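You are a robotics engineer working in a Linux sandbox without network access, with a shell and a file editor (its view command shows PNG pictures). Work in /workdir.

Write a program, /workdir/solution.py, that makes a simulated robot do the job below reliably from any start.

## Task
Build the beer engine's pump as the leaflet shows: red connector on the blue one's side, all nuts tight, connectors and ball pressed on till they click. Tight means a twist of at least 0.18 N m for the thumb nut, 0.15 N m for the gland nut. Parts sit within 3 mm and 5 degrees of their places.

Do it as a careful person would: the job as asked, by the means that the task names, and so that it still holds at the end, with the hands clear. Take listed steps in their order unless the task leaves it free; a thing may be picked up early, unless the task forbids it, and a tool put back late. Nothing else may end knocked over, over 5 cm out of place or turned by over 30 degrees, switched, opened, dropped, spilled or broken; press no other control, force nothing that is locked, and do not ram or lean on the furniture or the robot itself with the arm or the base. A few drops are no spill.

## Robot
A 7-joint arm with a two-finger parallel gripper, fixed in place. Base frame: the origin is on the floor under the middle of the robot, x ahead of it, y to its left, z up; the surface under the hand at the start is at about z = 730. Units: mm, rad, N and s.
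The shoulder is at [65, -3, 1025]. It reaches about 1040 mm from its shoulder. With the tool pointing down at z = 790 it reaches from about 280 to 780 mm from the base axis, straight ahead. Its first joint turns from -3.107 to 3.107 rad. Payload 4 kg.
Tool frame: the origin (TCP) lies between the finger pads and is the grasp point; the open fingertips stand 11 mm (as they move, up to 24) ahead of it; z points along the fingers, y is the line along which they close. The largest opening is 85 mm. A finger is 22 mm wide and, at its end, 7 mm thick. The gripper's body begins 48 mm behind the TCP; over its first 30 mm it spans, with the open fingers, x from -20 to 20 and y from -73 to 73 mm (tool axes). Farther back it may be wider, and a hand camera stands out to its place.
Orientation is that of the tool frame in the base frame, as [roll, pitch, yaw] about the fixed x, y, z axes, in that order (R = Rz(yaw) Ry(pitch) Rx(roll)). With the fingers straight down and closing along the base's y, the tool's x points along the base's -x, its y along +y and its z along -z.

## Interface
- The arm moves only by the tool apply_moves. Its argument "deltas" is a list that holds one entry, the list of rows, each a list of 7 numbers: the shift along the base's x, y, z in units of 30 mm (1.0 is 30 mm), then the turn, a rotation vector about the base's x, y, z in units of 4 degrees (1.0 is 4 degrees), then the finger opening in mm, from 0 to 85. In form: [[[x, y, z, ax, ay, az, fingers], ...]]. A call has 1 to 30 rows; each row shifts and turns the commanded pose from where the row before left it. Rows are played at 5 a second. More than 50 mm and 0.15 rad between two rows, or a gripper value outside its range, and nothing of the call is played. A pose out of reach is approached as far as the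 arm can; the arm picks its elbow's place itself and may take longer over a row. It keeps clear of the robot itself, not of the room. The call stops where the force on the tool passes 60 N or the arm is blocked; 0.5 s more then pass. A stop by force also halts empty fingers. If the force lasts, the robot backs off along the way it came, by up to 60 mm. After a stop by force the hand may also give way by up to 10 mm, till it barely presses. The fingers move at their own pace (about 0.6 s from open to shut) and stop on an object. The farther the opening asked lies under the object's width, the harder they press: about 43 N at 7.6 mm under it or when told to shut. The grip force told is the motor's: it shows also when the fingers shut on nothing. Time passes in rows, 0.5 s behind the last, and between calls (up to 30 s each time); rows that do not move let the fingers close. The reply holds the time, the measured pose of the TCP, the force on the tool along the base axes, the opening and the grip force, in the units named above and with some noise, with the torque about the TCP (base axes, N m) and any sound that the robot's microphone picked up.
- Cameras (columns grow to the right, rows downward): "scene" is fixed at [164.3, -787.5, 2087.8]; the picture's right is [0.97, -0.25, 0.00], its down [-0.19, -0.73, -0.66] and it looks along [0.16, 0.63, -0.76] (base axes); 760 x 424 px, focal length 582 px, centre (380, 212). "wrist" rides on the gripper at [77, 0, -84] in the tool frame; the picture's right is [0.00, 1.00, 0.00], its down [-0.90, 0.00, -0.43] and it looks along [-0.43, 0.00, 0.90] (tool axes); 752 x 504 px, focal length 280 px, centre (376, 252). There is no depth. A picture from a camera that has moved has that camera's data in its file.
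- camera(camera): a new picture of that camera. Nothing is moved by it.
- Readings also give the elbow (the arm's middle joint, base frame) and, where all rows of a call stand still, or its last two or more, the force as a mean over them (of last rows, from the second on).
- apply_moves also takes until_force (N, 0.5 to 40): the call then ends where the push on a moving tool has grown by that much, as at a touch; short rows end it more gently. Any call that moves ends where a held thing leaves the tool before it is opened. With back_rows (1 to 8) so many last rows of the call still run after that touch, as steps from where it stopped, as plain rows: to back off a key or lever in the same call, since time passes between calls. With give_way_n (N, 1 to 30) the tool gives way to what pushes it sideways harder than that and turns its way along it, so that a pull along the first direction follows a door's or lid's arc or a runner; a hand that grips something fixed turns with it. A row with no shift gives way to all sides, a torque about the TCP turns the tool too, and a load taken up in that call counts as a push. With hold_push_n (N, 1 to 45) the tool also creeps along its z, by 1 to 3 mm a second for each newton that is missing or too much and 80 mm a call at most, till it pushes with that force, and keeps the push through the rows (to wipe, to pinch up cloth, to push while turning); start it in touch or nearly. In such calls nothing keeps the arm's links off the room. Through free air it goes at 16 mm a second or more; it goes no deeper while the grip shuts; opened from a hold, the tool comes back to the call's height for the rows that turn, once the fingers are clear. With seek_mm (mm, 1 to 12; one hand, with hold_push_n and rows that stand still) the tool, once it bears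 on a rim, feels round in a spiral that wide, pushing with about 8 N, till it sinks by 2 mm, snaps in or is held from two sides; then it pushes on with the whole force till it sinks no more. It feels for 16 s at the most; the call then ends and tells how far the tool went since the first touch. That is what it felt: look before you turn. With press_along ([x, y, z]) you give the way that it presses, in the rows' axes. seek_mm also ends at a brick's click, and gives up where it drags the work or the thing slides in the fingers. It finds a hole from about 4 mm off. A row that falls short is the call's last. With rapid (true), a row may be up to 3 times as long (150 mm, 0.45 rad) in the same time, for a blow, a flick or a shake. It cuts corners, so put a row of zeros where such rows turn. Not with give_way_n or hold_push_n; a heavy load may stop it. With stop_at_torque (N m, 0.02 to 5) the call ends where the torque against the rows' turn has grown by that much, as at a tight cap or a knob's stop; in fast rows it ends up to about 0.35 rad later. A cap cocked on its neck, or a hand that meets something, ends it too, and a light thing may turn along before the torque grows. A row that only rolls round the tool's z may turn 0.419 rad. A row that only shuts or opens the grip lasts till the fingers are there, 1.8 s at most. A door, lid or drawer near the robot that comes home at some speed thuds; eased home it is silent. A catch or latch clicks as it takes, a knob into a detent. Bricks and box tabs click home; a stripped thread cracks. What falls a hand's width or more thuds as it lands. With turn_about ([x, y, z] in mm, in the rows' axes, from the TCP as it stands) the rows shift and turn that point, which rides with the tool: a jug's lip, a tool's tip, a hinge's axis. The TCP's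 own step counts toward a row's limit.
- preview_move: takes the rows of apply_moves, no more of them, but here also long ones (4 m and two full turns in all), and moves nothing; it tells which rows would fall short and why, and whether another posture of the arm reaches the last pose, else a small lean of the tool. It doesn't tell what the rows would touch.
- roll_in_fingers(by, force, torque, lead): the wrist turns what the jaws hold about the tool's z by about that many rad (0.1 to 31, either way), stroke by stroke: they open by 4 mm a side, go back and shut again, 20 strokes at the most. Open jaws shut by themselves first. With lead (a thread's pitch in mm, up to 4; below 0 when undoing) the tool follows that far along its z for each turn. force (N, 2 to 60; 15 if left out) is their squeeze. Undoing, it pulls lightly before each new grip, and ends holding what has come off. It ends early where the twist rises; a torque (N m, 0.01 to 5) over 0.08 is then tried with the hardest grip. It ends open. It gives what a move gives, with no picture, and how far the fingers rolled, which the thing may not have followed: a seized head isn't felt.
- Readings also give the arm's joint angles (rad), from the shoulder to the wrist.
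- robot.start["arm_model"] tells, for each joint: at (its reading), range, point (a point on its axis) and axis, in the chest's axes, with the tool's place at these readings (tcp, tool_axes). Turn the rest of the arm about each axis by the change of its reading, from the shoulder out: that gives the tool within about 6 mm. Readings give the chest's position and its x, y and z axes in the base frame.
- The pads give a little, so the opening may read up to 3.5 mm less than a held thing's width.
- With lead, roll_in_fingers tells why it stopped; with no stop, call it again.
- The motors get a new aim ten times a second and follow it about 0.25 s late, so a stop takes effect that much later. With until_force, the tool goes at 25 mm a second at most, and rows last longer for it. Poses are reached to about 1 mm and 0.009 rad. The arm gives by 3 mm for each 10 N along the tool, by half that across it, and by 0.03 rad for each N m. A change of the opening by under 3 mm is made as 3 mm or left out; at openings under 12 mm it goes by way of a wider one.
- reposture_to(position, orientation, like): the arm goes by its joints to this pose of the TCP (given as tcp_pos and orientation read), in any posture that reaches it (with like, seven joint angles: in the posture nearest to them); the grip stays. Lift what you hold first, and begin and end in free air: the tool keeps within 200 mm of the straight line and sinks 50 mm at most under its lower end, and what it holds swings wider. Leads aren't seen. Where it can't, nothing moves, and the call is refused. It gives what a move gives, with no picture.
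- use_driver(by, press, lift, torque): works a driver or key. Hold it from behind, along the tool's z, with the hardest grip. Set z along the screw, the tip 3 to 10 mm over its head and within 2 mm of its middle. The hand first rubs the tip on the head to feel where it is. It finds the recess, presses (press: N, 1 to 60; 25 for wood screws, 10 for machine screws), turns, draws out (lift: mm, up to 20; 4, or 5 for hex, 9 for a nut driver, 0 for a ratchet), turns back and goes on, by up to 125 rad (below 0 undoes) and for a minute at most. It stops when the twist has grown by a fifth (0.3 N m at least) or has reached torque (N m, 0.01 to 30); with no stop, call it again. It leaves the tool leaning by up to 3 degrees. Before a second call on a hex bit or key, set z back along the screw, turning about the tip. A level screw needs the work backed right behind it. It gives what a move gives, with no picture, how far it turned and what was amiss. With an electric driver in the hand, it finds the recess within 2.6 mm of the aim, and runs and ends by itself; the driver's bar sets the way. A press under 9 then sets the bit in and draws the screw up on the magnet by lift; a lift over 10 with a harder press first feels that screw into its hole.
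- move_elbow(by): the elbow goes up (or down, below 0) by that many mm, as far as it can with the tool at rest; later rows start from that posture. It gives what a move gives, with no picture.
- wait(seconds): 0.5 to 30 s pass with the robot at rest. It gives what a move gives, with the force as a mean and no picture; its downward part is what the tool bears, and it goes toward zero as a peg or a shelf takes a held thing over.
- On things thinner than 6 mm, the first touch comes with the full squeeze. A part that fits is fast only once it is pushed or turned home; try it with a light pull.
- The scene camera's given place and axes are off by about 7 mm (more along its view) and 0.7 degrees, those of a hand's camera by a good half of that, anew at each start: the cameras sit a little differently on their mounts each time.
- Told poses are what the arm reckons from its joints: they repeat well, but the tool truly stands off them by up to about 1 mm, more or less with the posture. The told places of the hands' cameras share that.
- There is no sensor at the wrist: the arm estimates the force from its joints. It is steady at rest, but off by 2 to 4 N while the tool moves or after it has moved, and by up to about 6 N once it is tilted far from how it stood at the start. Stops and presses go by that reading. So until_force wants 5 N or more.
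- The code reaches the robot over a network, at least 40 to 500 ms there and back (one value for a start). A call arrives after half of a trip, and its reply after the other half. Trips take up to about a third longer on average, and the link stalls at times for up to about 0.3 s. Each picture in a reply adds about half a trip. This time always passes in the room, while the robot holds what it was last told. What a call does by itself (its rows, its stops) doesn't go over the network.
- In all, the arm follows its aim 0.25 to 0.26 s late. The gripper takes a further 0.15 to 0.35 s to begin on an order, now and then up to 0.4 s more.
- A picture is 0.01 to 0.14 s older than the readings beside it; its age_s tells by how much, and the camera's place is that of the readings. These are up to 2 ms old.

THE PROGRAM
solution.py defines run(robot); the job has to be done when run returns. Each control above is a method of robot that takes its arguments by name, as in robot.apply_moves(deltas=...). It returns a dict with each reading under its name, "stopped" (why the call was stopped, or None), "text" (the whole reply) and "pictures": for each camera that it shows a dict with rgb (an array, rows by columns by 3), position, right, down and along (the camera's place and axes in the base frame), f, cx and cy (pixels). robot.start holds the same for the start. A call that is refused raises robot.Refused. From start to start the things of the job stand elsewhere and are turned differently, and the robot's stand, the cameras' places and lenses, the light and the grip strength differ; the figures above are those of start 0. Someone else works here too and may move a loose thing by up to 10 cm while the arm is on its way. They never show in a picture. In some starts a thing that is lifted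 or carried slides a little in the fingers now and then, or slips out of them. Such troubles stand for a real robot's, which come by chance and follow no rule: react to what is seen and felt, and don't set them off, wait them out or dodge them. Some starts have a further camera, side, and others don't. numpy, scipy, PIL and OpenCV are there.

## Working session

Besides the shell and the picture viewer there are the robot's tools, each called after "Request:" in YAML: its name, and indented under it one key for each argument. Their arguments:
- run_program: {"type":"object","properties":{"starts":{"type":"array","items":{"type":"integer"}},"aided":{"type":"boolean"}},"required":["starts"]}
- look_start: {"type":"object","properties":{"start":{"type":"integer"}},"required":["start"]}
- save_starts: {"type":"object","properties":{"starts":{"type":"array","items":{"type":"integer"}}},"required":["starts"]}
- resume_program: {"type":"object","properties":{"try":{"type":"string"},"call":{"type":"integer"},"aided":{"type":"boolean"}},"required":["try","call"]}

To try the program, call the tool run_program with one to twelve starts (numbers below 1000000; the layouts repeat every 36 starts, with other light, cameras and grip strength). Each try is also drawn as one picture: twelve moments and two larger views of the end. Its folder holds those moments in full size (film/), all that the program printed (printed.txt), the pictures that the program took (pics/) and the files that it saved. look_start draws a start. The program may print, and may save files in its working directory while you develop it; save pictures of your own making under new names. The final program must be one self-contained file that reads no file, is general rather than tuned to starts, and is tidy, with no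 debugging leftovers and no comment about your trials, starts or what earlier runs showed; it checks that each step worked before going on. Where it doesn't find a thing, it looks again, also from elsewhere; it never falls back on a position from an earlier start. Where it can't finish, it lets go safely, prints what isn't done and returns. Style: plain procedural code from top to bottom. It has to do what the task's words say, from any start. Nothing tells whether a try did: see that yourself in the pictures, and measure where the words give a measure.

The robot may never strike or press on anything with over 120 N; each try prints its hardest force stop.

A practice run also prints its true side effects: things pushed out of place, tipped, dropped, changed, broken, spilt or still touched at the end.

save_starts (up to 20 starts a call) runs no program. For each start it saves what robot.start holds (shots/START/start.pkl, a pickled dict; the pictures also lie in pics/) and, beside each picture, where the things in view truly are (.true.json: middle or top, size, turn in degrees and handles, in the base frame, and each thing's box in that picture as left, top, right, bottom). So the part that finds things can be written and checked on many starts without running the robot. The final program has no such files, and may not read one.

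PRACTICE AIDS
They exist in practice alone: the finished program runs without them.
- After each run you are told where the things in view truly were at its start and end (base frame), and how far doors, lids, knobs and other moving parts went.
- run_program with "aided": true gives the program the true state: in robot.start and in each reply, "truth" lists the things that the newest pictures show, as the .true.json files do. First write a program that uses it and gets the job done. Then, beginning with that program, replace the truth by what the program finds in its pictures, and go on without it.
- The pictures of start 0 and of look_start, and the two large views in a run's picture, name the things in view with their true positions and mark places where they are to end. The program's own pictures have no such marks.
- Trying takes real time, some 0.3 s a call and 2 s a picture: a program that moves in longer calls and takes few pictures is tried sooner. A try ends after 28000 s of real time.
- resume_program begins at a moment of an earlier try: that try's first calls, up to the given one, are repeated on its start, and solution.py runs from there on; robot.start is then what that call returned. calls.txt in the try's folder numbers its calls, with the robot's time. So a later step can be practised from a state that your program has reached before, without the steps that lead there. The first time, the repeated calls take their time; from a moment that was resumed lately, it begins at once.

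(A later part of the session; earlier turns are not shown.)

```bash
cd /workdir; wc -l src/*; cat src/a_*.py src/b_*.py
```

```text
  350 src/a_motion.py
  104 src/b_shapes.py
  209 src/c_vision.py
  180 src/d_search.py
  440 src/e_handling.py
  433 src/f_steps.py
 1716 total
"""Builds the beer engine's pump in the order of the leaflet."""
import cv2
import numpy as np
from scipy.optimize import least_squares
from scipy.spatial.transform import Rotation

# Lengths are in mm and angles in rad. Heights named "z" are in the base frame,
# all other heights count from the table top or from a part's own bottom.
TABLE = 730.0
UP = np.array([0.0, 0.0, 1.0])
SHOULDER = np.array([60.0, 0.0, 1024.75])
UPPER_ARM, FOREARM, HAND = 420.8, 314.3, 309.5
FULL_STRETCH = 726.0

arm = {}      # the robot, its last reply, its measured and its commanded pose
things = {}   # the pose of each loose part
pump = {}     # where the pump stands and what is fitted to it
fallen = {}   # where the hand was when a part fell
room = {}     # the bench's colour and outline, the leaflet and the carton


class Trouble(Exception):
    """A step did not come out as it should."""


# ---------------------------------------------------------------- geometry

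def wrap(a):
    return (a + np.pi) % (2 * np.pi) - np.pi


def heading(a):
    return np.array([np.cos(a), np.sin(a), 0.0])


def turn(vector):
    return Rotation.from_rotvec(vector).as_matrix()


def about_z(a):
    c, s = np.cos(a), np.sin(a)
    return np.array([[c, -s, 0], [s, c, 0], [0, 0, 1.0]])


def bearing(p):
    return np.arctan2(p[1] - SHOULDER[1], p[0] - SHOULDER[0])


def distance_out(p):
    return np.hypot(p[0] - SHOULDER[0], p[1] - SHOULDER[1])


def polar(a, r, z):
    return np.array([SHOULDER[0] + r * np.cos(a), SHOULDER[1] + r * np.sin(a), z])


def hand_axes(yaw, lean=0.0):
    """Fingers down, camera toward yaw; a lean above 0 points the fingers that way too."""
    c, s = np.cos(lean), np.sin(lean)
    return about_z(yaw) @ np.array([[c, 0, s], [0, -1.0, 0], [s, 0, -c]])


def yaw_of(R):
    return np.arctan2(R[0, 1], -R[1, 1])


def joints_for(p, R):
    """The joint angles of a pose with the elbow up, and how far the wrist is from the shoulder."""
    w = np.asarray(p) - R[:, 2] * HAND - SHOULDER
    d = np.linalg.norm(w)
    elbow = np.arccos(np.clip((d * d - UPPER_ARM ** 2 - FOREARM ** 2) / (2 * UPPER_ARM * FOREARM), -1, 1))
    first = np.arctan2(w[1], w[0])
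    second = np.arctan2(np.hypot(w[0], w[1]), w[2]) - np.arctan2(
        FOREARM * np.sin(elbow), UPPER_ARM + FOREARM * np.cos(elbow))
    M = (about_z(first) @ turn([0, second + elbow, 0])).T @ R @ np.diag([-1.0, -1, 1])
    fifth, seventh = -np.arctan2(M[1, 2], M[0, 2]), -np.arctan2(M[2, 1], -M[2, 0])
    sixth = np.arccos(np.clip(M[2, 2], -1, 1))
    if abs(fifth) > np.pi / 2:
        fifth, sixth, seventh = wrap(fifth + np.pi), -sixth, wrap(seventh + np.pi)
    return np.array([first, second, 0, elbow, fifth, sixth, seventh]), d


def reachable(p, R):
    q, d = joints_for(p, R)
    wrist = np.asarray(p) - R[:, 2] * HAND
    return 265 < d < FULL_STRETCH and distance_out(wrist) > 120 and all(abs(q[4:]) < [1.3, 1.98, 2.85])


def finger_reach(opening):
    """How far the fingertips stand ahead of the TCP."""
    return np.sqrt(57.5 ** 2 - (opening / 2 - 5.7) ** 2) - 33.2


# ---------------------------------------------------------------- keeping the hand clear

def hand_points(opening):
    """Points on the skin of the hand, in the tool frame."""
    key = ("hand", round(opening))
    if key not in arm:
        t, h = finger_reach(opening), opening / 2
        boxes = [(-20, 20, -45, 45, -106, -48, 6), (-38, 38, -40, 40, -300, -103, 13),
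                 (-56, -29, -19, 19, -122, -83, 7), (37, 101, -18, 18, -130, -83, 7),
                 (0, 79, -47, 47, -168, -141, 10)]
        for x, y0, y1, z0, z1, gap in ((11, h, h + 7.5, t - 38, t, 4), (8, h, h + 14, t - 40, t - 3, 4),
                                       (20, min(h, 12), h + 34, t - 62, t - 38, 5),
                                       (8, 20, max(h + 34, 64) + 2, -96, t - 55, 6)):
            boxes += [(-x, x, y0, y1, z0, z1, gap), (-x, x, -y1, -y0, z0, z1, gap)]
        skin = []
        for box in boxes:
            low, high = np.array(box[0:6:2], float), np.array(box[1:6:2], float)
            axes = [np.linspace(a, b, int((b - a) / box[6]) + 2) for a, b in zip(low, high)]
            grid = np.stack(np.meshgrid(*axes), -1).reshape(-1, 3)
            skin.append(grid[((grid == low) | (grid == high))[:, :2].any(1) | (grid[:, 2] == high[2])])
        arm[key] = np.vstack(skin).astype(np.float32)
    return arm[key]


def column(p, top, radius=0.0, half=(0.0, 0.0), yaw=0.0):
    """An obstacle that fills everything from the table up to the height top."""
    return [p[0], p[1], TABLE + top, radius, half[0], half[1], yaw]


def beside(points, one):
    """How far points lie outside a column, seen from above."""
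    x, y, _, radius, hx, hy, yaw = one
    dx, dy, c, s = points[:, 0] - x, points[:, 1] - y, np.cos(yaw), np.sin(yaw)
    return np.hypot(np.maximum(abs(dx * c + dy * s) - hx, 0), np.maximum(abs(dy * c - dx * s) - hy, 0)) - radius


def columns_near(points, columns, margin):
    """The columns that may come within a margin of these points, seen from above."""
    (x0, y0, _), (x1, y1, _) = points.min(0) - margin, points.max(0) + margin
    spans = [one[3] + np.hypot(one[4], one[5]) for one in columns]
    return [one for one, span in zip(columns, spans) if x0 - span < one[0] < x1 + span and y0 - span < one[1] < y1 + span]


def gap_to(points, columns, least=40.0):
    """The least distance between points and columns, up to least."""
    for one in columns_near(points, columns, least):
        near = points[points[:, 2] < one[2] + least]
        if len(near):
            side, over = beside(near, one), near[:, 2] - one[2]
            least = min(least, float((np.hypot(np.maximum(side, 0), np.maximum(over, 0))
                                      + np.minimum(np.maximum(side, over), 0)).min()))
    return least


def hand_gap(p, R, opening, columns):
    """How clear the hand is at this pose and on its way straight down to it."""
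    skin = hand_points(opening)
    points = skin @ R.T + p
    return min(gap_to(points, columns), points[skin[:, 2] < -20, 2].min() - TABLE)


# ---------------------------------------------------------------- moving

def note(reply, follow=False):
    """Keeps a reply; after a stop the commanded pose is the measured one again."""
    arm["reply"] = reply
    arm["p"] = np.array(reply["tcp_pos"], float)
    arm["R"] = Rotation.from_euler("xyz", reply["orientation"]).as_matrix()
    arm["width"] = reply["gripper_width"]
    arm["force"] = np.array(reply["wrist_force"], float)
    if follow or reply.get("stopped"):
        arm["aim p"], arm["aim R"] = arm["p"], arm["R"]
    return reply


def nearest_of(poses):
    """Which of these poses the tool is nearest to."""
    return int(np.argmin([np.linalg.norm(p - arm["p"]) + 200 * np.linalg.norm(R - arm["R"]) for p, R in poses]))


def play(poses, grip=None, **options):
    """Sends the tool through these poses, one row each."""
    if grip is not None:
        arm["grip"] = float(grip)
    while poses:
        batch, poses, rows = poses[:30], poses[30:], []
        for p, R in batch:
            spin = Rotation.from_matrix(R @ arm["aim R"].T).as_rotvec()
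            rows.append([float(v) for v in (*(p - arm["aim p"]) / 30, *np.degrees(spin) / 4, arm["grip"])])
            arm["aim p"], arm["aim R"] = p, R
        stop = note(arm["robot"].apply_moves(deltas=[rows], **options), "hold_push_n" in options)["stopped"]
        if stop and "left the tool" in stop and arm["held"]:
            check_hold(look())
            if "hold_push_n" not in options:
                done = nearest_of(batch)
                poses = between(arm["p"], arm["R"], *batch[done]) + batch[done + 1:] + poses
        elif stop:
            return stop
    return None


def between(p0, R0, p1, R1, step=40.0, swing=0.13):
    spin = Rotation.from_matrix(R1 @ R0.T).as_rotvec()
    n = int(max(np.linalg.norm(p1 - p0) / step, np.linalg.norm(spin) / swing)) + 1
    return [(p0 + (p1 - p0) * i / n, turn(spin * i / n) @ R0) for i in range(1, n + 1)]


def move(p, R=None, grip=None, step=40.0, **options):
    """A straight move."""
    R = arm["aim R"] if R is None else R
    return play(between(arm["aim p"], arm["aim R"], np.asarray(p, float), R, step), grip, **options)


def shift(by, step=20.0, **options):
    return move(arm["aim p"] + by, step=step, **options)


def set_grip(opening):
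    return play([(arm["aim p"], arm["aim R"])], opening)


def pause(seconds=0.5):
    return note(arm["robot"].wait(seconds=seconds))


def settle(p, R, point=np.zeros(3), within=0.5):
    """Trims the command till this point of the tool truly reads where the pose would put it."""
    for _ in range(3):
        miss = p + R @ point - arm["p"] - arm["R"] @ point
        twist = Rotation.from_matrix(R @ arm["R"].T).as_rotvec()
        if np.linalg.norm(miss * [1, 1, 0.4]) < within and np.linalg.norm(twist) < 0.009:
            break
        if np.linalg.norm(miss) > 6:
            raise Trouble("the hand did not reach its place")
        play([(arm["aim p"] + 0.7 * (p - arm["p"]), turn(0.7 * twist) @ arm["aim R"])])


def change_posture(p, R):
    """Goes by the joints to a pose high over the table, elbow up."""
    try:
        note(arm["robot"].reposture_to(position=[float(v) for v in p], like=[float(v) for v in joints_for(p, R)[0]],
                                       orientation=[float(v) for v in Rotation.from_matrix(R).as_euler("xyz")]), True)
    except arm["robot"].Refused:
        return False
    arm["aim p"], arm["aim R"] = np.array(p, float), R
    return np.linalg.norm(arm["p"] - p) < 5


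def drawn_in(p, R, z):
    """The point at height z over p, or nearer to the robot where that is out of reach."""
    q = np.array([p[0], p[1], z])
    wrist = q - R[:, 2] * HAND - SHOULDER
    over = np.hypot(wrist[0], wrist[1]) - np.sqrt(max((FULL_STRETCH - 0.1) ** 2 - wrist[2] ** 2, 1))
    return q - max(over, 0) * heading(np.arctan2(wrist[1], wrist[0]))


def swing_path(p0, R0, p1, R1):
    """Poses along an arc round the robot; the hand turns the way that its last joint allows."""
    q0, q1 = joints_for(arm["p"], arm["R"])[0], joints_for(p1, R1)[0]
    last = arm["reply"]["joint angles"]
    roll = last[6] + last[4] * np.cos(last[5])
    roll += wrap(q0[6] + q0[4] * np.cos(q0[5]) - roll)
    guess = q1[0] + q1[6] + q1[4] * np.cos(q1[5]) - q0[0] - roll
    total = guess + wrap(yaw_of(R1) - yaw_of(R0) - guess)
    rest = Rotation.from_matrix((about_z(total) @ R0).T @ R1).as_rotvec()
    a0, a1, r0, r1 = bearing(p0), bearing(p1), distance_out(p0), distance_out(p1)
    length = np.linalg.norm([(a1 - a0) * max(r0, r1), r1 - r0, p1[2] - p0[2]])
    n = int(max(length / (26 if arm["held"] else 40), (abs(total) + np.linalg.norm(rest)) / 0.135)) + 1
    path = []
    for s in np.cumsum([0.5] + [1.0] * (n - 1) + [0.5]) / n:
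        R = about_z(total * s) @ R0 @ turn(rest * s)
        p = polar(a0 + (a1 - a0) * s, r0 + (r1 - r0) * s, p0[2] + (p1[2] - p0[2]) * s)
        path.append((drawn_in(p, R, p[2]), R))
    return path


def upright_path(p, R, z0, z1):
    """Poses straight over p from one height to another, as far as the arm reaches."""
    return [(drawn_in(p, R, z), R) for z in np.linspace(z0, z1, int(abs(z1 - z0) / 28) + 2)[1:]]


def rise(by):
    play(upright_path(arm["aim p"], arm["aim R"], arm["aim p"][2], arm["aim p"][2] + by))


def clear_height(p, R, skin, columns, floor):
    """The lowest z over p at which these points of the tool clear the floor and the columns, and the wrist the shoulder."""
    points, wrist = skin @ R.T + p * [1, 1, 0], p - R[:, 2] * HAND
    heights = [floor - points[:, 2].min()]
    heights += [one[2] + 18 - points[beside(points, one) < 18, 2].min(initial=np.inf) for one in columns_near(points, columns, 18)]
    if distance_out(wrist) < 268:
        heights.append(SHOULDER[2] + np.sqrt(268 ** 2 - distance_out(wrist) ** 2) + R[2, 2] * HAND)
    return max(heights)


def route(p0, R0, p1, R1, skin):
    """Poses from over one pose to over another, clear of everything. A load stays low, so that it cannot fall far."""
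    path, columns, floor = [(p0, R0)] + swing_path(p0, R0, p1, R1), obstacles(), TABLE + 10
    if np.linalg.norm((p1 - p0)[:2]) > 120:
        columns, floor = columns + stray_columns(), TABLE + 45
    heights, index = np.array([p[2] for p, _ in path]), np.arange(len(path))
    if arm["held"]:
        heights[1:-1] = TABLE
    slopes = np.maximum(abs(index - index[:, None]) - 1, 0) * (90 if arm["held"] else 25)
    for _ in range(3):
        needed = [clear_height(drawn_in(p, R, z), R, skin, columns, floor) for (p, R), z in zip(path, heights)]
        heights = np.maximum(heights, (needed - slopes).max(1))
    return [(drawn_in(p, R, z), R) for (p, R), z in zip(path, heights)]


def twisted():
    """Whether the arm has wandered into a posture in which it soon meets the end of a joint."""
    q = arm["reply"]["joint angles"]
    return abs(q[2]) > 1.7 or abs(q[4]) > 2.0


def untwist(z, goals):
    """Rises to z and goes by the joints to a plain posture, if possible over one of the goals."""
    rise(max(z - arm["aim p"][2], 1))
    arm["aim p"], arm["aim R"] = arm["p"], arm["R"]
    a = np.clip(bearing(arm["p"]), -0.8, 1.6)
    plain = [(polar(b, r, z), hand_axes(b, lean)) for b in (a, a - 0.4, a + 0.4) for r, lean in ((450, 0.3), (600, 0.7), (720, 1.1))]
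    for p, R in goals + plain:
        if arm["p"][2] < z - 90 or change_posture(drawn_in(p, R, z), R):
            break


def travel(p, R, grip=None):
    """Up, across and down to the pose."""
    skin = hand_points(min(max(arm["width"], arm["grip"] if grip is None else grip), 85))[::3]
    skin, trail = np.vstack([skin, load_points()]), []
    for attempt in range(4):
        if attempt > 1 or twisted() and (attempt or not arm["held"]):
            for pose in trail[:-7:-1]:
                move(*pose)
            untwist(TABLE + 330 + skin[:, 2].max(), [(p, R)] * (attempt == 3))
            trail = []
        p0, R0 = arm["aim p"], arm["aim R"]
        (start, _), *path = route(p0, R0, p, R, skin)
        end = path[-1][0]
        poses = upright_path(p0, R0, p0[2], start[2]) if start[2] > p0[2] + 0.1 else []
        for pose in path:
            poses += between(*(poses[-1] if poses else (p0, R0)), *pose, 49, 0.148)
        if play(poses, grip) and np.linalg.norm(arm["force"]) > 25:
            raise Trouble("the arm met something on its way")
        if np.linalg.norm(arm["p"] - end) < 3.5 and np.linalg.norm(arm["R"] - R) < 0.03:
            break
        trail += poses[:nearest_of(poses)]
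        arm["aim p"], arm["aim R"] = arm["p"], arm["R"]
    else:
        arm["failed poses"].append((p, R))
        raise Trouble("the arm did not get to a pose")
    sag = SHOULDER[2] + UPPER_ARM * np.cos(joints_for(end, R)[0][1]) - arm["reply"]["elbow"][2]
    if sag > 25:
        note(arm["robot"].move_elbow(by=float(min(sag, 400))))
    if end[2] > p[2] + 0.1 and play(upright_path(p, R, end[2], p[2])):
        raise Trouble("the hand was stopped on its way down")

# ---------------------------------------------------------------- the shapes of the parts
# A shape is a list of pieces in the part's own frame: z along its axis, 0 at its bottom.

def rod(radius, low, high, x=0.0, y=0.0):
    return ("rod", radius, low, high, x, y)


def slab(x0, x1, y0, y1, low, high):
    return ("slab", x0, x1, y0, y1, low, high)


def rim(radius, height, x=0.0, y=0.0, facing=1):
    """A circle on a face that looks up (or down), such as the mouth of a hole."""
    return ("rim", radius, height, x, y, facing)


def globe(radius, height):
    return ("globe", radius, height)


STUDS = [(40, 40), (-40, 40), (-40, -40), (40, -40)]
INLET, OUTLET = (0, -76.5), (0, -39.5)
NIPPLE = rod(4.6, 20.2, 30.5, *OUTLET)
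CONNECTOR = [rod(9.3, 0, 29.5), rod(6.4, 29.5, 39.6), rim(5.5, 0, facing=-1)]
SHAPES = {
    "base": [slab(-74.1, 74.1, -94.3, 59, 0, 6.6), slab(-51.7, 51.7, -51.7, 51.7, 6.6, 24.6),
             slab(-15.6, 15.6, -92, -51.7, 6.6, 24.6), rod(4.6, 24.6, 36, *INLET), rod(20.2, 24.6, 38.4), rim(9.1, 38.4)]
            + [rod(5.7, 24.6, 132.1, *s) for s in STUDS] + [rod(2.5, 132.1, 154.8, *s) for s in STUDS],
    "foot valve": [rod(7.9, 1.5, 25.5), rim(6.4, 0, facing=-1)],
    "bottom seal": [rod(28.9, 0, 7.2), rim(22.2, 7.2)],
    "barrel": [("glass", 25.0, 0, 94.8, 0, 0), rim(22, 94.8)],
    "piston": [rod(21.4, 0, 20.6), rod(5, 20.6, 146.3), rod(3.5, 146.3, 157.5)],
    "flap valve": [rod(17.4, 0, 1.5), rod(10.8, 1.5, 10.6), rim(5.7, 10.6), rim(5.7, 0, facing=-1)],
    "top seal": [rod(29.5, 0, 8.9), rim(22.9, 8.9), rim(26, 0, facing=-1)],
    "top block": [slab(-52.1, 52.1, -52.1, 52.1, 7.7, 20.2), rod(11.9, 20.2, 33.9), rim(5.6, 33.9), NIPPLE,
                  rod(18.6, 0, 7.7), rim(5.5, 0, facing=-1), rim(7.8, 0, facing=-1)]
                 + [rim(3.7, 20.2, *s) for s in STUDS] + [rim(3.7, 7.7, *s, -1) for s in STUDS],
    "thumb nut": [rod(12.5, 5, 14.8), rod(7, 0, 5), rim(3.3, 14.8), rim(3.3, 0, facing=-1)],
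    "gland seal": [rod(9.8, 0, 8.4), rim(5.5, 8.4)],
    "gland nut": [rod(16.7, 0, 20.2), rim(5.6, 20.2), rim(12.6, 0, facing=-1)],
    "ball": [rod(7.4, 0, 13.6), globe(10.4, 22.5)],
    "blue connector": CONNECTOR,
    "red connector": CONNECTOR,
}

# Colours against the bench top, as logarithms: red over green, blue over green and brightness,
# then how much each of the three varies.
WHITE = (0.09, 0, 0.6, 0.06, 0.09, 0.22)
COLOURS = {
    "bench": (0, 0, 0, 0.04, 0.045, 0.4), "carton": (0.45, -0.33, 0, 0.13, 0.13, 0.5),
    "paper": (0.11, -0.02, 0.45, 0.05, 0.07, 0.3), "base": WHITE, "piston": WHITE, "top block": WHITE,
    "foot valve": (0.22, -1.1, 0.1, 0.12, 0.3, 0.5), "bottom seal": (0.09, 0.01, -0.7, 0.06, 0.06, 0.3),
    "barrel": (-0.085, 0.025, 0, 0.035, 0.045, 0.45), "flap valve": (-0.56, 0.22, 0, 0.2, 0.1, 0.5),
    "top seal": (-0.46, -0.42, -0.15, 0.16, 0.14, 0.5), "thumb nut": (0.26, -0.52, -0.1, 0.12, 0.26, 1.0),
    "gland seal": (0.58, -0.5, -0.1, 0.14, 0.2, 0.5), "gland nut": (0.09, 0.04, -0.55, 0.04, 0.05, 0.45),
    "ball": (0.1, -0.01, -0.15, 0.04, 0.05, 0.5), "blue connector": (-0.18, 0.68, -0.15, 0.17, 0.22, 0.5),
    "red connector": (1.0, -0.05, -0.25, 0.3, 0.14, 0.5),
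}
# The ring on which a part shows its colour: inner and outer radius, height.
FACES = {
    "base": (12, 48, 24), "foot valve": (0, 6, 22), "bottom seal": (24, 27, 7), "barrel": (0, 20, 10),
    "piston": (7, 19, 20), "flap valve": (7, 15, 6), "top seal": (24.5, 28, 9), "top block": (15, 48, 20),
    "thumb nut": (5, 11, 14), "gland seal": (6.5, 9, 8), "gland nut": (7, 15, 20), "ball": (0, 7, 20),
    "blue connector": (0, 7, 16), "red connector": (0, 7, 16),
}
# The parts that click home. They come lying on their sides; all others come standing.
CLICKING = ("ball", "blue connector", "red connector")
# How a part lies on its side: the tilt of its axis, the height of its middle,
# and where on the axis that middle and the place to grip it are.
LYING = {
    "ball": (1.45, 9.6, 16.5, 22.5), "blue connector": (1.57, 9.3, 16, 21), "red connector": (1.57, 9.3, 16, 21),
    "foot valve": (1.57, 7.9, 13, 18), "barrel": (1.57, 25, 47, 65), "piston": (1.7, 22.6, 10, 60),
    "thumb nut": (1.57, 12.5, 10, 10), "gland seal": (1.57, 9.8, 4.2, 4.2), "gland nut": (1.57, 16.7, 10, 12),
}
# The parts that may fall on their heads: the width that the jaws then read on them, and how deep the fingers can go.
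OVERTURNING = {"flap valve": (30, 10.6), "top block": (41.5, 7.7), "thumb nut": (25.5, 14.8), "gland nut": (34.5, 20.2)}
# How a standing part is taken: the fingertips' height over its bottom, the opening before, the width that
# the jaws read on it, and the opening that lets it go on the pump.
GRIPS = {
    "base": (28, 58, 41, 58), "foot valve": (18, 32, 16, 25), "bottom seal": (3, 14, 32, 20),
    "barrel": (65, 70, 50.5, 63), "piston": (122, 34, 10, 27), "flap valve": (4.5, 36, 17, 29),
    "top seal": (5.6, 14, 32, 16), "top block": (24, 44, 24, 37), "thumb nut": (7.5, 44, 25.5, 37),
    "gland seal": (2, 36, 16, 29), "gland nut": (9, 52, 34.5, 45), "ball": (15, 38, 20.5, 31),
    "blue connector": (18, 38, 18.5, 31), "red connector": (18, 38, 18.5, 31),
}
# The rubber parts, and how far under that width the jaws are told to go. On all others they are told to shut.
SOFT = {"bottom seal": 0, "top seal": 0, "flap valve": 1, "gland seal": 1}
# The big rubber rings stay round on fingers that are spread inside them.
RINGS = ("bottom seal", "top seal")


def kind_of(name):
    return name.rstrip(" 1234")


def height_of(kind):
    return max(size[-1] + size[0] if what == "globe" else size[5] if what == "slab" else size[2]
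               for what, *size in SHAPES[kind] if what != "rim")


def stance(R):
    """How a part with these axes rests."""
    return "standing" if R[2, 2] > 0.7 else "overturned" if R[2, 2] < -0.7 else "lying"
```

```bash
cd /workdir; cat src/c_*.py src/d_*.py
```

```text
# ---------------------------------------------------------------- pictures

def aim_camera(view, trim):
    """Sets a view's camera: the place that was told, trimmed by a shift and a turn."""
    view["eye"] = view["told eye"] + view["told axes"] @ trim[:3]
    view["axes"] = view["told axes"] @ turn(trim[3:] / 300)
    return view


def make_view(picture, p, R, opening):
    rgb = picture["rgb"].astype(np.float32)
    light = np.log(cv2.GaussianBlur(rgb, (0, 0), 0.8) + 15)
    gx, gy = cv2.Sobel(light, -1, 1, 0, scale=1 / 8), cv2.Sobel(light, -1, 0, 1, scale=1 / 8)
    grain = np.dstack([(gx * gx - gy * gy).sum(2), (2 * gx * gy).sum(2)])
    power = np.linalg.norm(grain, axis=2)
    floor = 8 * np.median(power[:280]) + 1e-4
    u, _, vt = np.linalg.svd(np.c_[picture["right"], picture["down"], picture["along"]])
    view = {"rgb": cv2.GaussianBlur(rgb, (0, 0), 0.6), "grain": grain / (power + floor)[..., None],
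            "floor": np.sqrt(floor), "told eye": np.array(picture["position"], float), "told axes": u @ vt,
            "f": picture["f"], "centre": np.array([picture["cx"] - 0.5, picture["cy"] - 0.5]),
            "clear": np.zeros(rgb.shape[:2], np.uint8)}
    aim_camera(view, arm["trim"])
    view["clear"][6:-6, 6:-6] = 1
    t, h = finger_reach(opening), opening / 2
    for x, y0, y1, z0, z1 in ((12.5, h - 1, h + 9, t - 38, t + 1.5), (12.5, h + 2, h + 17, t - 40, t - 4),
                              (22, h + 1, h + 30, t - 55, t - 33), (22, 5, h + 42, -80, t - 46), (22, 0, 45, -80, -46)):
        for side in (1, -1):
            corners = np.array([[a, side * b, c] for a in (x, -x) for b in (y0, y1) for c in (z0, z1)])
            cv2.fillConvexPoly(view["clear"], cv2.convexHull(project(view, corners @ R.T + p).astype(np.int32)), 0)
    return view


def look():
    picture = arm["robot"].camera(camera="wrist")["pictures"]["wrist"]
    return make_view(picture, arm["p"], arm["R"], arm["width"])


def project(view, points):
    local = (points - view["eye"]) @ view["axes"]
    return view["centre"] + view["f"] * local[..., :2] / np.maximum(local[..., 2:], 0.01)


def read(image, pixels):
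    """The image's values at these pixels."""
    flat = np.clip(pixels.reshape(-1, 2), -9999, 9999).astype(np.float32)
    padded = np.pad(flat, ((0, -len(flat) % 1024 or 1024), (0, 0))).reshape(-1, 1024, 2)
    values = cv2.remap(image, padded, None, cv2.INTER_LINEAR, borderMode=cv2.BORDER_REPLICATE)
    return values.reshape(-1, *image.shape[2:])[:len(flat)].reshape(*pixels.shape[:-1], *image.shape[2:])


def light_at(view, pixels):
    return np.log(read(view["rgb"], pixels) + 15)


def hidden(points, eye, shape, slack=0.25):
    """Which points a shape hides from the eye, all in its frame. Glass hides only other things (slack below 0)."""
    ray = eye - points
    ray[abs(ray) < 1e-6] = 1e-6
    out = np.zeros(len(points), bool)
    for what, *size in shape:
        if what == "slab":
            a, b = (np.array(size[0::2]) + slack - points) / ray, (np.array(size[1::2]) - slack - points) / ray
            enter, leave = np.minimum(a, b).max(1), np.maximum(a, b).min(1)
        elif what == "glass" and slack < 0:
            mouth = points[:, :2] + ray[:, :2] * ((size[2] - points[:, 2]) / ray[:, 2])[:, None]
            through = (np.linalg.norm(mouth, axis=1) < size[0] - 4) & (np.linalg.norm(points[:, :2], axis=1) < size[0] - 3)
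            out |= hidden(points, eye, [("rod", *size)], 0.25) & ~through
            continue
        elif what in ("rod", "globe"):
            n, middle = (2, size[3:]) if what == "rod" else (3, (0, 0, size[1]))
            offset, d = points[:, :n] - middle, ray[:, :n]
            nearest = -(offset * d).sum(1) / (d * d).sum(1)
            spare = (size[0] - slack) ** 2 - ((offset + nearest[:, None] * d) ** 2).sum(1)
            half = np.sqrt(np.maximum(spare, 0) / (d * d).sum(1))
            enter, leave = nearest - half, nearest + half
            if what == "rod":
                a, b = (size[1] + slack - points[:, 2]) / ray[:, 2], (size[2] - slack - points[:, 2]) / ray[:, 2]
                enter, leave = np.maximum(enter, np.minimum(a, b)), np.minimum(leave, np.maximum(a, b))
        else:
            continue
        out |= np.maximum(enter, 0) < np.minimum(leave, 1)
    return out


def in_sight(view, points, screens=()):
    """Which points lie in the picture, not under the fingers' outline and not behind the screens (placed shapes)."""
    keep = read(view["clear"], project(view, points)) > 0
    for shape, p, R in screens:
        keep &= ~hidden((points - p) @ R, (view["eye"] - p) @ R, shape, -1.0)
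    return keep


def outline(shape, eye, gap):
    """Points about gap apart on the edges of a shape that the eye can see, and the edges' directions."""
    points, along = [], []

    def circle(middle, radius, axes=np.eye(3)):
        a = np.linspace(0, 2 * np.pi, max(8, int(2 * np.pi * radius / gap)), endpoint=False)
        points.append(middle + radius * np.c_[np.cos(a), np.sin(a), 0 * a] @ axes)
        along.append(np.c_[-np.sin(a), np.cos(a), 0 * a] @ axes)

    def line(a, b):
        n = int(np.linalg.norm(b - a) / gap)
        points.append(a + (b - a) * (np.arange(n)[:, None] + 0.5) / max(n, 1))
        along.append(np.tile((b - a) / np.linalg.norm(b - a), (n, 1)))

    for what, *size in shape:
        if what == "slab":
            corners = np.array([[x, y, z] for x in size[0:2] for y in size[2:4] for z in size[4:6]], float)
            for i in range(8):
                for bit in (1, 2, 4):
                    if not i & bit:
                        line(corners[i], corners[i | bit])
        elif what == "rim":
            if (eye[2] - size[1]) * size[4] > 0.2 * np.linalg.norm(eye - [*size[2:4], size[1]]):
                circle(np.array([*size[2:4], size[1]]), size[0])
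        elif what == "globe":
            middle = np.array([0, 0, size[1]])
            share = (size[0] / np.linalg.norm(eye - middle)) ** 2
            circle(middle + (eye - middle) * share, size[0] * np.sqrt(1 - share), np.linalg.svd([eye - middle])[2][[1, 2, 0]])
        else:
            radius, low, high, x, y = size
            circle(np.array([x, y, low]), radius)
            circle(np.array([x, y, high]), radius)
            away = np.hypot(eye[0] - x, eye[1] - y)
            for side in (1, -1) if away > radius + 0.1 * abs(eye[2] - high) else ():
                edge = [x, y, 0] + radius * heading(np.arctan2(eye[1] - y, eye[0] - x) + side * np.arccos(radius / away))
                line(edge + UP * low, edge + UP * high)
    points, along = np.vstack(points), np.vstack(along)
    ray = (eye - points) / np.linalg.norm(eye - points, axis=1, keepdims=True)
    keep = ~hidden(points, eye, shape) & (abs((ray * along).sum(1)) < 0.97)
    return points[keep], along[keep]


def edges_in(view, shape, p, R, screens=(), gap=2.5):
    """The edge points of a placed shape that show in a view, and the edges' directions."""
    points, along = outline(shape, (view["eye"] - p) @ R, gap * np.linalg.norm(view["eye"] - p) / view["f"])
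    keep = in_sight(view, points @ R.T + p, screens)
    return points[keep], along[keep]


def across(view, points, along):
    """The pixels of edge points, and the unit vectors across the edges there."""
    pixels = project(view, points)
    step = project(view, points + 0.1 * along) - pixels
    return pixels, step[..., ::-1] * [1, -1] / (np.linalg.norm(step, axis=-1, keepdims=True) + 1e-9)


def nearest_edges(view, pixels, normals, reach):
    """How far along each normal the picture's likeliest edge lies, and how plain it is (0 to 1)."""
    steps = np.arange(-2 * reach - 1.5, 2 * reach + 1.6, 0.5)
    lines = pixels[:, None] + steps[:, None] * normals[:, None]
    sideways = (normals[:, ::-1] * [1, -1])[:, None]
    colour = sum(read(view["rgb"], lines + s * sideways) for s in (-1.2, 0, 1.2)) / 3
    slope = np.linalg.norm(colour[:, 2:] - colour[:, :-2], axis=2)
    plain = slope / (colour[:, 1:-1].mean(2) + 15) / view["floor"]
    peak = (slope[:, 1:-1] >= slope[:, 2:]) & (slope[:, 1:-1] > slope[:, :-2])
    worth = peak * plain[:, 1:-1] / (plain[:, 1:-1] + 2) * np.exp(-0.5 * (steps[2:-2] / reach) ** 2)
    i, best = np.arange(len(pixels)), worth.argmax(1) + 1
    before, top, after = slope[i, best - 1], slope[i, best], slope[i, best + 1]
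    offset = steps[best + 1] + 0.25 * np.clip((after - before) / (2 * top - before - after + 1e-6), -1, 1)
    return offset, peak.any(1) * plain[i, best] ** 2 / (plain[i, best] ** 2 + 1)


def fit(shape, p, R, views, slack, screens=(), reaches=(4, 2, 1.2, 1), trim=False):
    """Moves a shape till its edges lie on those of the pictures.

    slack tells how far it may be off: along x, y, z (mm) and about them (rad); 0 holds it.
    With trim, the camera's mount is corrected as well.
    Gives the pose, and the share of the shape's edges that the pictures bear out."""
    slack = np.r_[slack, [8] * 3, [4] * 3] if trim else np.array(slack, float)
    free = np.flatnonzero(slack)
    x, share = np.zeros(len(free)), 0.0

    def placed(x):
        change = np.zeros(len(slack))
        change[free] = x * slack[free]
        for view in views if trim else ():
            aim_camera(view, arm["trim"] + change[6:])
        return p + change[:3], turn(change[3:6]) @ R, change[6:]

    def misses(x):
        q, Q, _ = placed(x)
        return np.concatenate([((project(view, points @ Q.T + q) - found) * normals).sum(1)
                               for view, points, normals, found, _ in matches])

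    for reach in reaches:
        q, Q, _ = placed(x)
        matches = []
        for view in views:
            points, along = edges_in(view, shape, q, Q, screens)
            if len(points) > 5:
                pixels, normals = across(view, points @ Q.T + q, along @ Q.T)
                offset, plain = nearest_edges(view, pixels, normals, reach)
                matches.append((view, points, normals, pixels + offset[:, None] * normals, plain))
        if not matches:
            return p, R, 0.0
        plain = np.concatenate([match[4] for match in matches])
        for _ in range(3):
            miss = misses(x)
            slopes = np.array([(misses(x + 1e-3 * e) - miss) / 1e-3 for e in np.eye(len(x))]).reshape(len(x), len(miss))
            weight = plain / (1 + (miss / (0.6 * reach)) ** 2) / (0.6 + reach) ** 2
            x = x - np.linalg.solve((slopes * weight) @ slopes.T + np.eye(len(x)), (slopes * weight) @ miss + x)
        share = float(np.mean(plain * np.exp(-0.5 * (misses(x) / 0.9) ** 2)))
    q, Q, change = placed(x)
    if trim:
        arm["trim"] = arm["trim"] + change
    return q, Q, share

# ---------------------------------------------------------------- finding things

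def tint(light):
    return np.stack([light[..., 0] - light[..., 1], light[..., 2] - light[..., 1], light.mean(-1)], -1)


def likeness(tints, kind):
    colour = np.array(COLOURS[kind], np.float32)
    alike = np.exp(-0.5 * (((tints - room["tint"] - colour[:3]) / colour[3:]) ** 2).sum(-1))
    glaring = kind in ("paper", "base", "piston", "top block", "thumb nut")
    return np.maximum(alike, np.float32(0.7 * glaring) * (tints[..., 2] > np.log(240)))


def cells(middle, span, size, height):
    steps = np.arange(-span, span + 1, size)
    return np.stack(np.meshgrid(middle[0] + steps, middle[1] + steps, [TABLE + height]), -1)[:, :, 0].astype(np.float32)


def tints_at(views, points, screens=()):
    """The colour that the views show at these points, near views counting most; far off where none shows it."""
    total, weights = np.zeros(points.shape, np.float32), np.full(points.shape[:-1], 1e-9, np.float32)
    for view in views:
        pixels = project(view, points)
        weight = read(view["clear"], pixels) * (300 / np.linalg.norm(points - view["eye"], axis=-1)) ** 5
        if screens:
            near = (weight > 0) & (np.linalg.norm(points - screens[0][1], axis=-1) < 200)
            weight[near] *= 0.01 + in_sight(view, points[near], screens) if near.any() else 1
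        total += light_at(view, pixels) * weight[..., None]
        weights += weight
    return tint(total / weights[..., None])


def best_views(views, p, count, screens):
    """The views that show a point best."""
    around = p + np.array([[8, 0, 0], [-8, 0, 0], [0, 8, 0], [0, -8, 0]])
    seen = [view for view in views if in_sight(view, around).all() and in_sight(view, around, screens).sum() > 1]
    return sorted(seen, key=lambda view: np.linalg.norm(view["eye"] - p))[:count]


def agreement(views, shape, p, R, shifts, screens=()):
    """For each shift of a placed shape, how well the grain of the pictures runs along its edges."""
    total, count = np.zeros(len(shifts)), 1e-9
    for view in views:
        points, along = edges_in(view, shape, p, R, screens, 4.0)
        if len(points):
            placed = points @ R.T + p
            n = across(view, placed, along @ R.T)[1]
            for first in range(0, len(shifts), 256):
                some = slice(first, first + 256)
                grain = read(view["grain"], project(view, placed + shifts[some, None]))
                total[some] += grain[..., 0] @ (n[:, 0] ** 2 - n[:, 1] ** 2) + grain[..., 1] @ (2 * n[:, 0] * n[:, 1])
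            count += len(points)
    return total / count


def paint(views, kind, p, R, screens=()):
    """How well the pictures show a part's colour at this pose."""
    inner, outer, height = FACES[kind]
    points = np.array([r * heading(a) + UP * height for a in np.arange(0, 6.28, 0.3) for r in np.linspace(inner, outer, 3)])
    points = points @ R.T + p
    shares = []
    for view in views:
        seen = points[in_sight(view, points, screens)]
        if len(seen) > 8:
            shares.append(likeness(tint(light_at(view, project(view, seen))), kind).mean())
    return np.mean(shares) if shares else 0.0


def resting_poses(name, spot):
    """The poses in which a part may rest on a spot."""
    kind = kind_of(name)
    turned = [about_z(yaw) for yaw in (np.arange(0, 6.28, 0.12) if kind in ("base", "top block") else [0])]
    poses = [(spot, R) for R in turned]
    if kind in CLICKING or kind in LYING and name in fallen:
        tilt, height, middle, _ = LYING[kind]
        axes = [about_z(yaw) @ turn([0, tilt, 0]) for yaw in np.arange(0, 6.28, 0.1 if kind == "piston" else 0.26)]
        poses += [(spot + UP * height - R[:, 2] * middle, R) for R in axes]
    if kind in OVERTURNING and name in fallen:
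        poses += [(spot + UP * height_of(kind), R @ turn([0, np.pi, 0])) for R in turned[:14]]
    return poses


def foot_of(kind, p, R):
    """The spot on which a part rests."""
    middle = p + R[:, 2] * (LYING[kind][2] if stance(R) == "lying" else 0)
    return np.array([middle[0], middle[1], floor_at(middle)])


def refit(name, p, R, views, shaded=False):
    """Fits a loose part anew. Gives its pose and how sure that is; in the hand's shade its colour counts less."""
    kind, others = kind_of(name), screens_but(name)
    turns = 0.1 if kind in ("base", "top block") or stance(R) == "lying" else 0
    p, R, share = fit(SHAPES[kind], p, R, views, [4, 4, 0, 0, 0, turns], others)
    if kind == "top block" and stance(R) == "standing":
        R = max((R @ about_z(quarter * np.pi / 2) for quarter in range(4)),
                key=lambda Q: agreement(views, [NIPPLE], p, Q, np.zeros((1, 3)), others)[0])
    least = 0.78 if shaded or kind == "barrel" and name in fallen else 0
    return p, R, share * np.clip(0.1 + 2.5 * paint(views, kind, p, R, others), least, 1.0)


def sure_enough(kind, sure):
    return sure > {"barrel": 0.36, "ball": 0.5}.get(kind, 0.42)


def search(name, views, middle, span, layers=None):
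    """Where the views show this part within span of middle. Gives its pose and how sure that is."""
    kind, others, grid = kind_of(name), screens_but(name), cells(middle, span, 2.5, 0)
    inner, outer, height = FACES[kind]
    height = 10 if height < 15 or kind in CLICKING else 20
    if name in fallen:
        grid[..., 2] = floor_at(grid)
    layers = {} if layers is None else layers
    if height not in layers:
        layers[height] = tints_at(views, grid + np.float32(UP * height), others)
    big = kind in ("base", "top block")
    out = np.linalg.norm(cells([0, 0], 125 if big else 50, 2.5, 0)[..., :2], axis=2)
    face, around = (out >= inner - 1) & (out <= outer + 1), abs(out - (2.3 * outer if big else outer + 16)) < 4
    score = cv2.filter2D(likeness(layers[height], kind), -1, face / face.sum() - around / around.sum())
    bench = cv2.filter2D(likeness(layers[height], "bench"), -1, around / around.sum())
    score *= np.sqrt(np.maximum(bench, 0.2 * (name in fallen)))
    score *= cv2.fillConvexPoly(np.zeros(score.shape, np.uint8), ((room["outline"] - grid[0, 0, :2]) / 2.5).astype(np.int32), 1)
    shifts = cells([0, 0], *((18, 3) if big or kind == "barrel" else (10, 2)), -TABLE).reshape(-1, 3)
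    taken, found = obstacles(name), [(None, None, 0.0)]
    while len(found) < 7 and score.max() > 0.02 and found[-1][2] < 0.66:
        row, col = np.unravel_index(score.argmax(), score.shape)
        cv2.circle(score, (int(col), int(row)), int(max(outer, 16) / 2.5), 0.0, -1)
        spot = grid[row, col].astype(float)
        if gap_to(spot[None] + UP * 5, taken) < 3:
            continue
        near, poses = best_views(views, spot + UP * height, 4, others), resting_poses(name, spot)
        scores = np.array([agreement(near[:3], SHAPES[kind], p, R, shifts, others) for p, R in poses])
        fits = [refit(name, poses[i][0] + shifts[scores[i].argmax()], poses[i][1], near)
                for i in np.argsort(-scores.max(1))[:5]]
        p, R, sure = max(fits, key=lambda one: one[2])
        found.append((p, R, sure * (gap_to(foot_of(kind, p, R)[None] + UP * 5, taken) >= 3)))
    return max(found, key=lambda one: one[2])


def learn_bench(views):
    """The bench top's colour is the commonest one in front of the robot."""
    points = np.array([polar(a, r, TABLE) for a in np.arange(-0.1, 1.0, 0.03) for r in range(380, 680, 15)])
    tints = tints_at(views, points)
    alike = (abs(tints[:, None] - tints) < [0.02, 0.02, 0.2]).all(2)
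    room["tint"] = np.median(tints[alike[alike.sum(1).argmax()]], 0)


def map_room(views):
    """Finds the bench's outline, and the leaflet and the carton on it."""
    grid = cells([600, 200], 800, 5, 0)
    tints = tints_at(views, grid)
    bench = cv2.morphologyEx((likeness(tints, "bench") > 0.3).astype(np.uint8), cv2.MORPH_OPEN, np.ones((3, 3)))
    _, labels = cv2.connectedComponents(bench)
    ahead = labels[(bench > 0) & (np.linalg.norm(grid[..., :2] - [450, 200], axis=2) < 250)]
    bench = labels == np.bincount(ahead).argmax()
    hull = cv2.convexHull(cv2.findNonZero(bench.astype(np.uint8)))
    inside = cv2.fillConvexPoly(np.zeros(bench.shape, np.uint8), hull, 1)
    room["outline"] = np.ascontiguousarray(grid[hull[:, 0, 1], hull[:, 0, 0], :2])
    paper = likeness(tints, "paper").astype(np.float32)
    offsets = cells([0, 0], 260, 5, 0)
    best = (0.0,)
    for yaw in np.arange(-0.6, 1.6, 0.02):
        deep, side = offsets @ heading(yaw), abs(offsets @ heading(yaw + np.pi / 2))
        sheet = (deep > 0) & (deep < 30) & (side < 210)
        front = (deep > -22) & (deep < -4) & (side < 210) | (deep > -22) & (deep < 8) & (side > 222) & (side < 255)
        score = (cv2.filter2D(paper * inside, -1, sheet / sheet.sum())
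                 * cv2.filter2D(bench.astype(np.float32), -1, front / front.sum()))
        if score.max() > best[0]:
            best = (score.max(), grid.reshape(-1, 3)[score.argmax()], yaw)
    room["columns"] = []
    if best[0] > 0.35:
        _, foot, yaw = best
        room["columns"] = [column(foot + heading(yaw) * (deep + 100), 2 * deep + 30, 0, (103, 222), yaw)
                           for deep in range(0, 135, 15)]
    brown = cv2.morphologyEx((likeness(tints, "carton") > 0.3).astype(np.uint8), cv2.MORPH_OPEN, np.ones((9, 9)))
    count, labels = cv2.connectedComponents(brown)
    for label in range(1, count):
        if (cv2.erode(inside, np.ones((5, 5))) * (labels == label)).sum() > 30:
            middle, size, degrees = cv2.minAreaRect(np.ascontiguousarray(grid[labels == label][:, :2]))
            room["columns"].append(column(middle, 105, 8, np.array(size) / 2, np.radians(degrees)))
```

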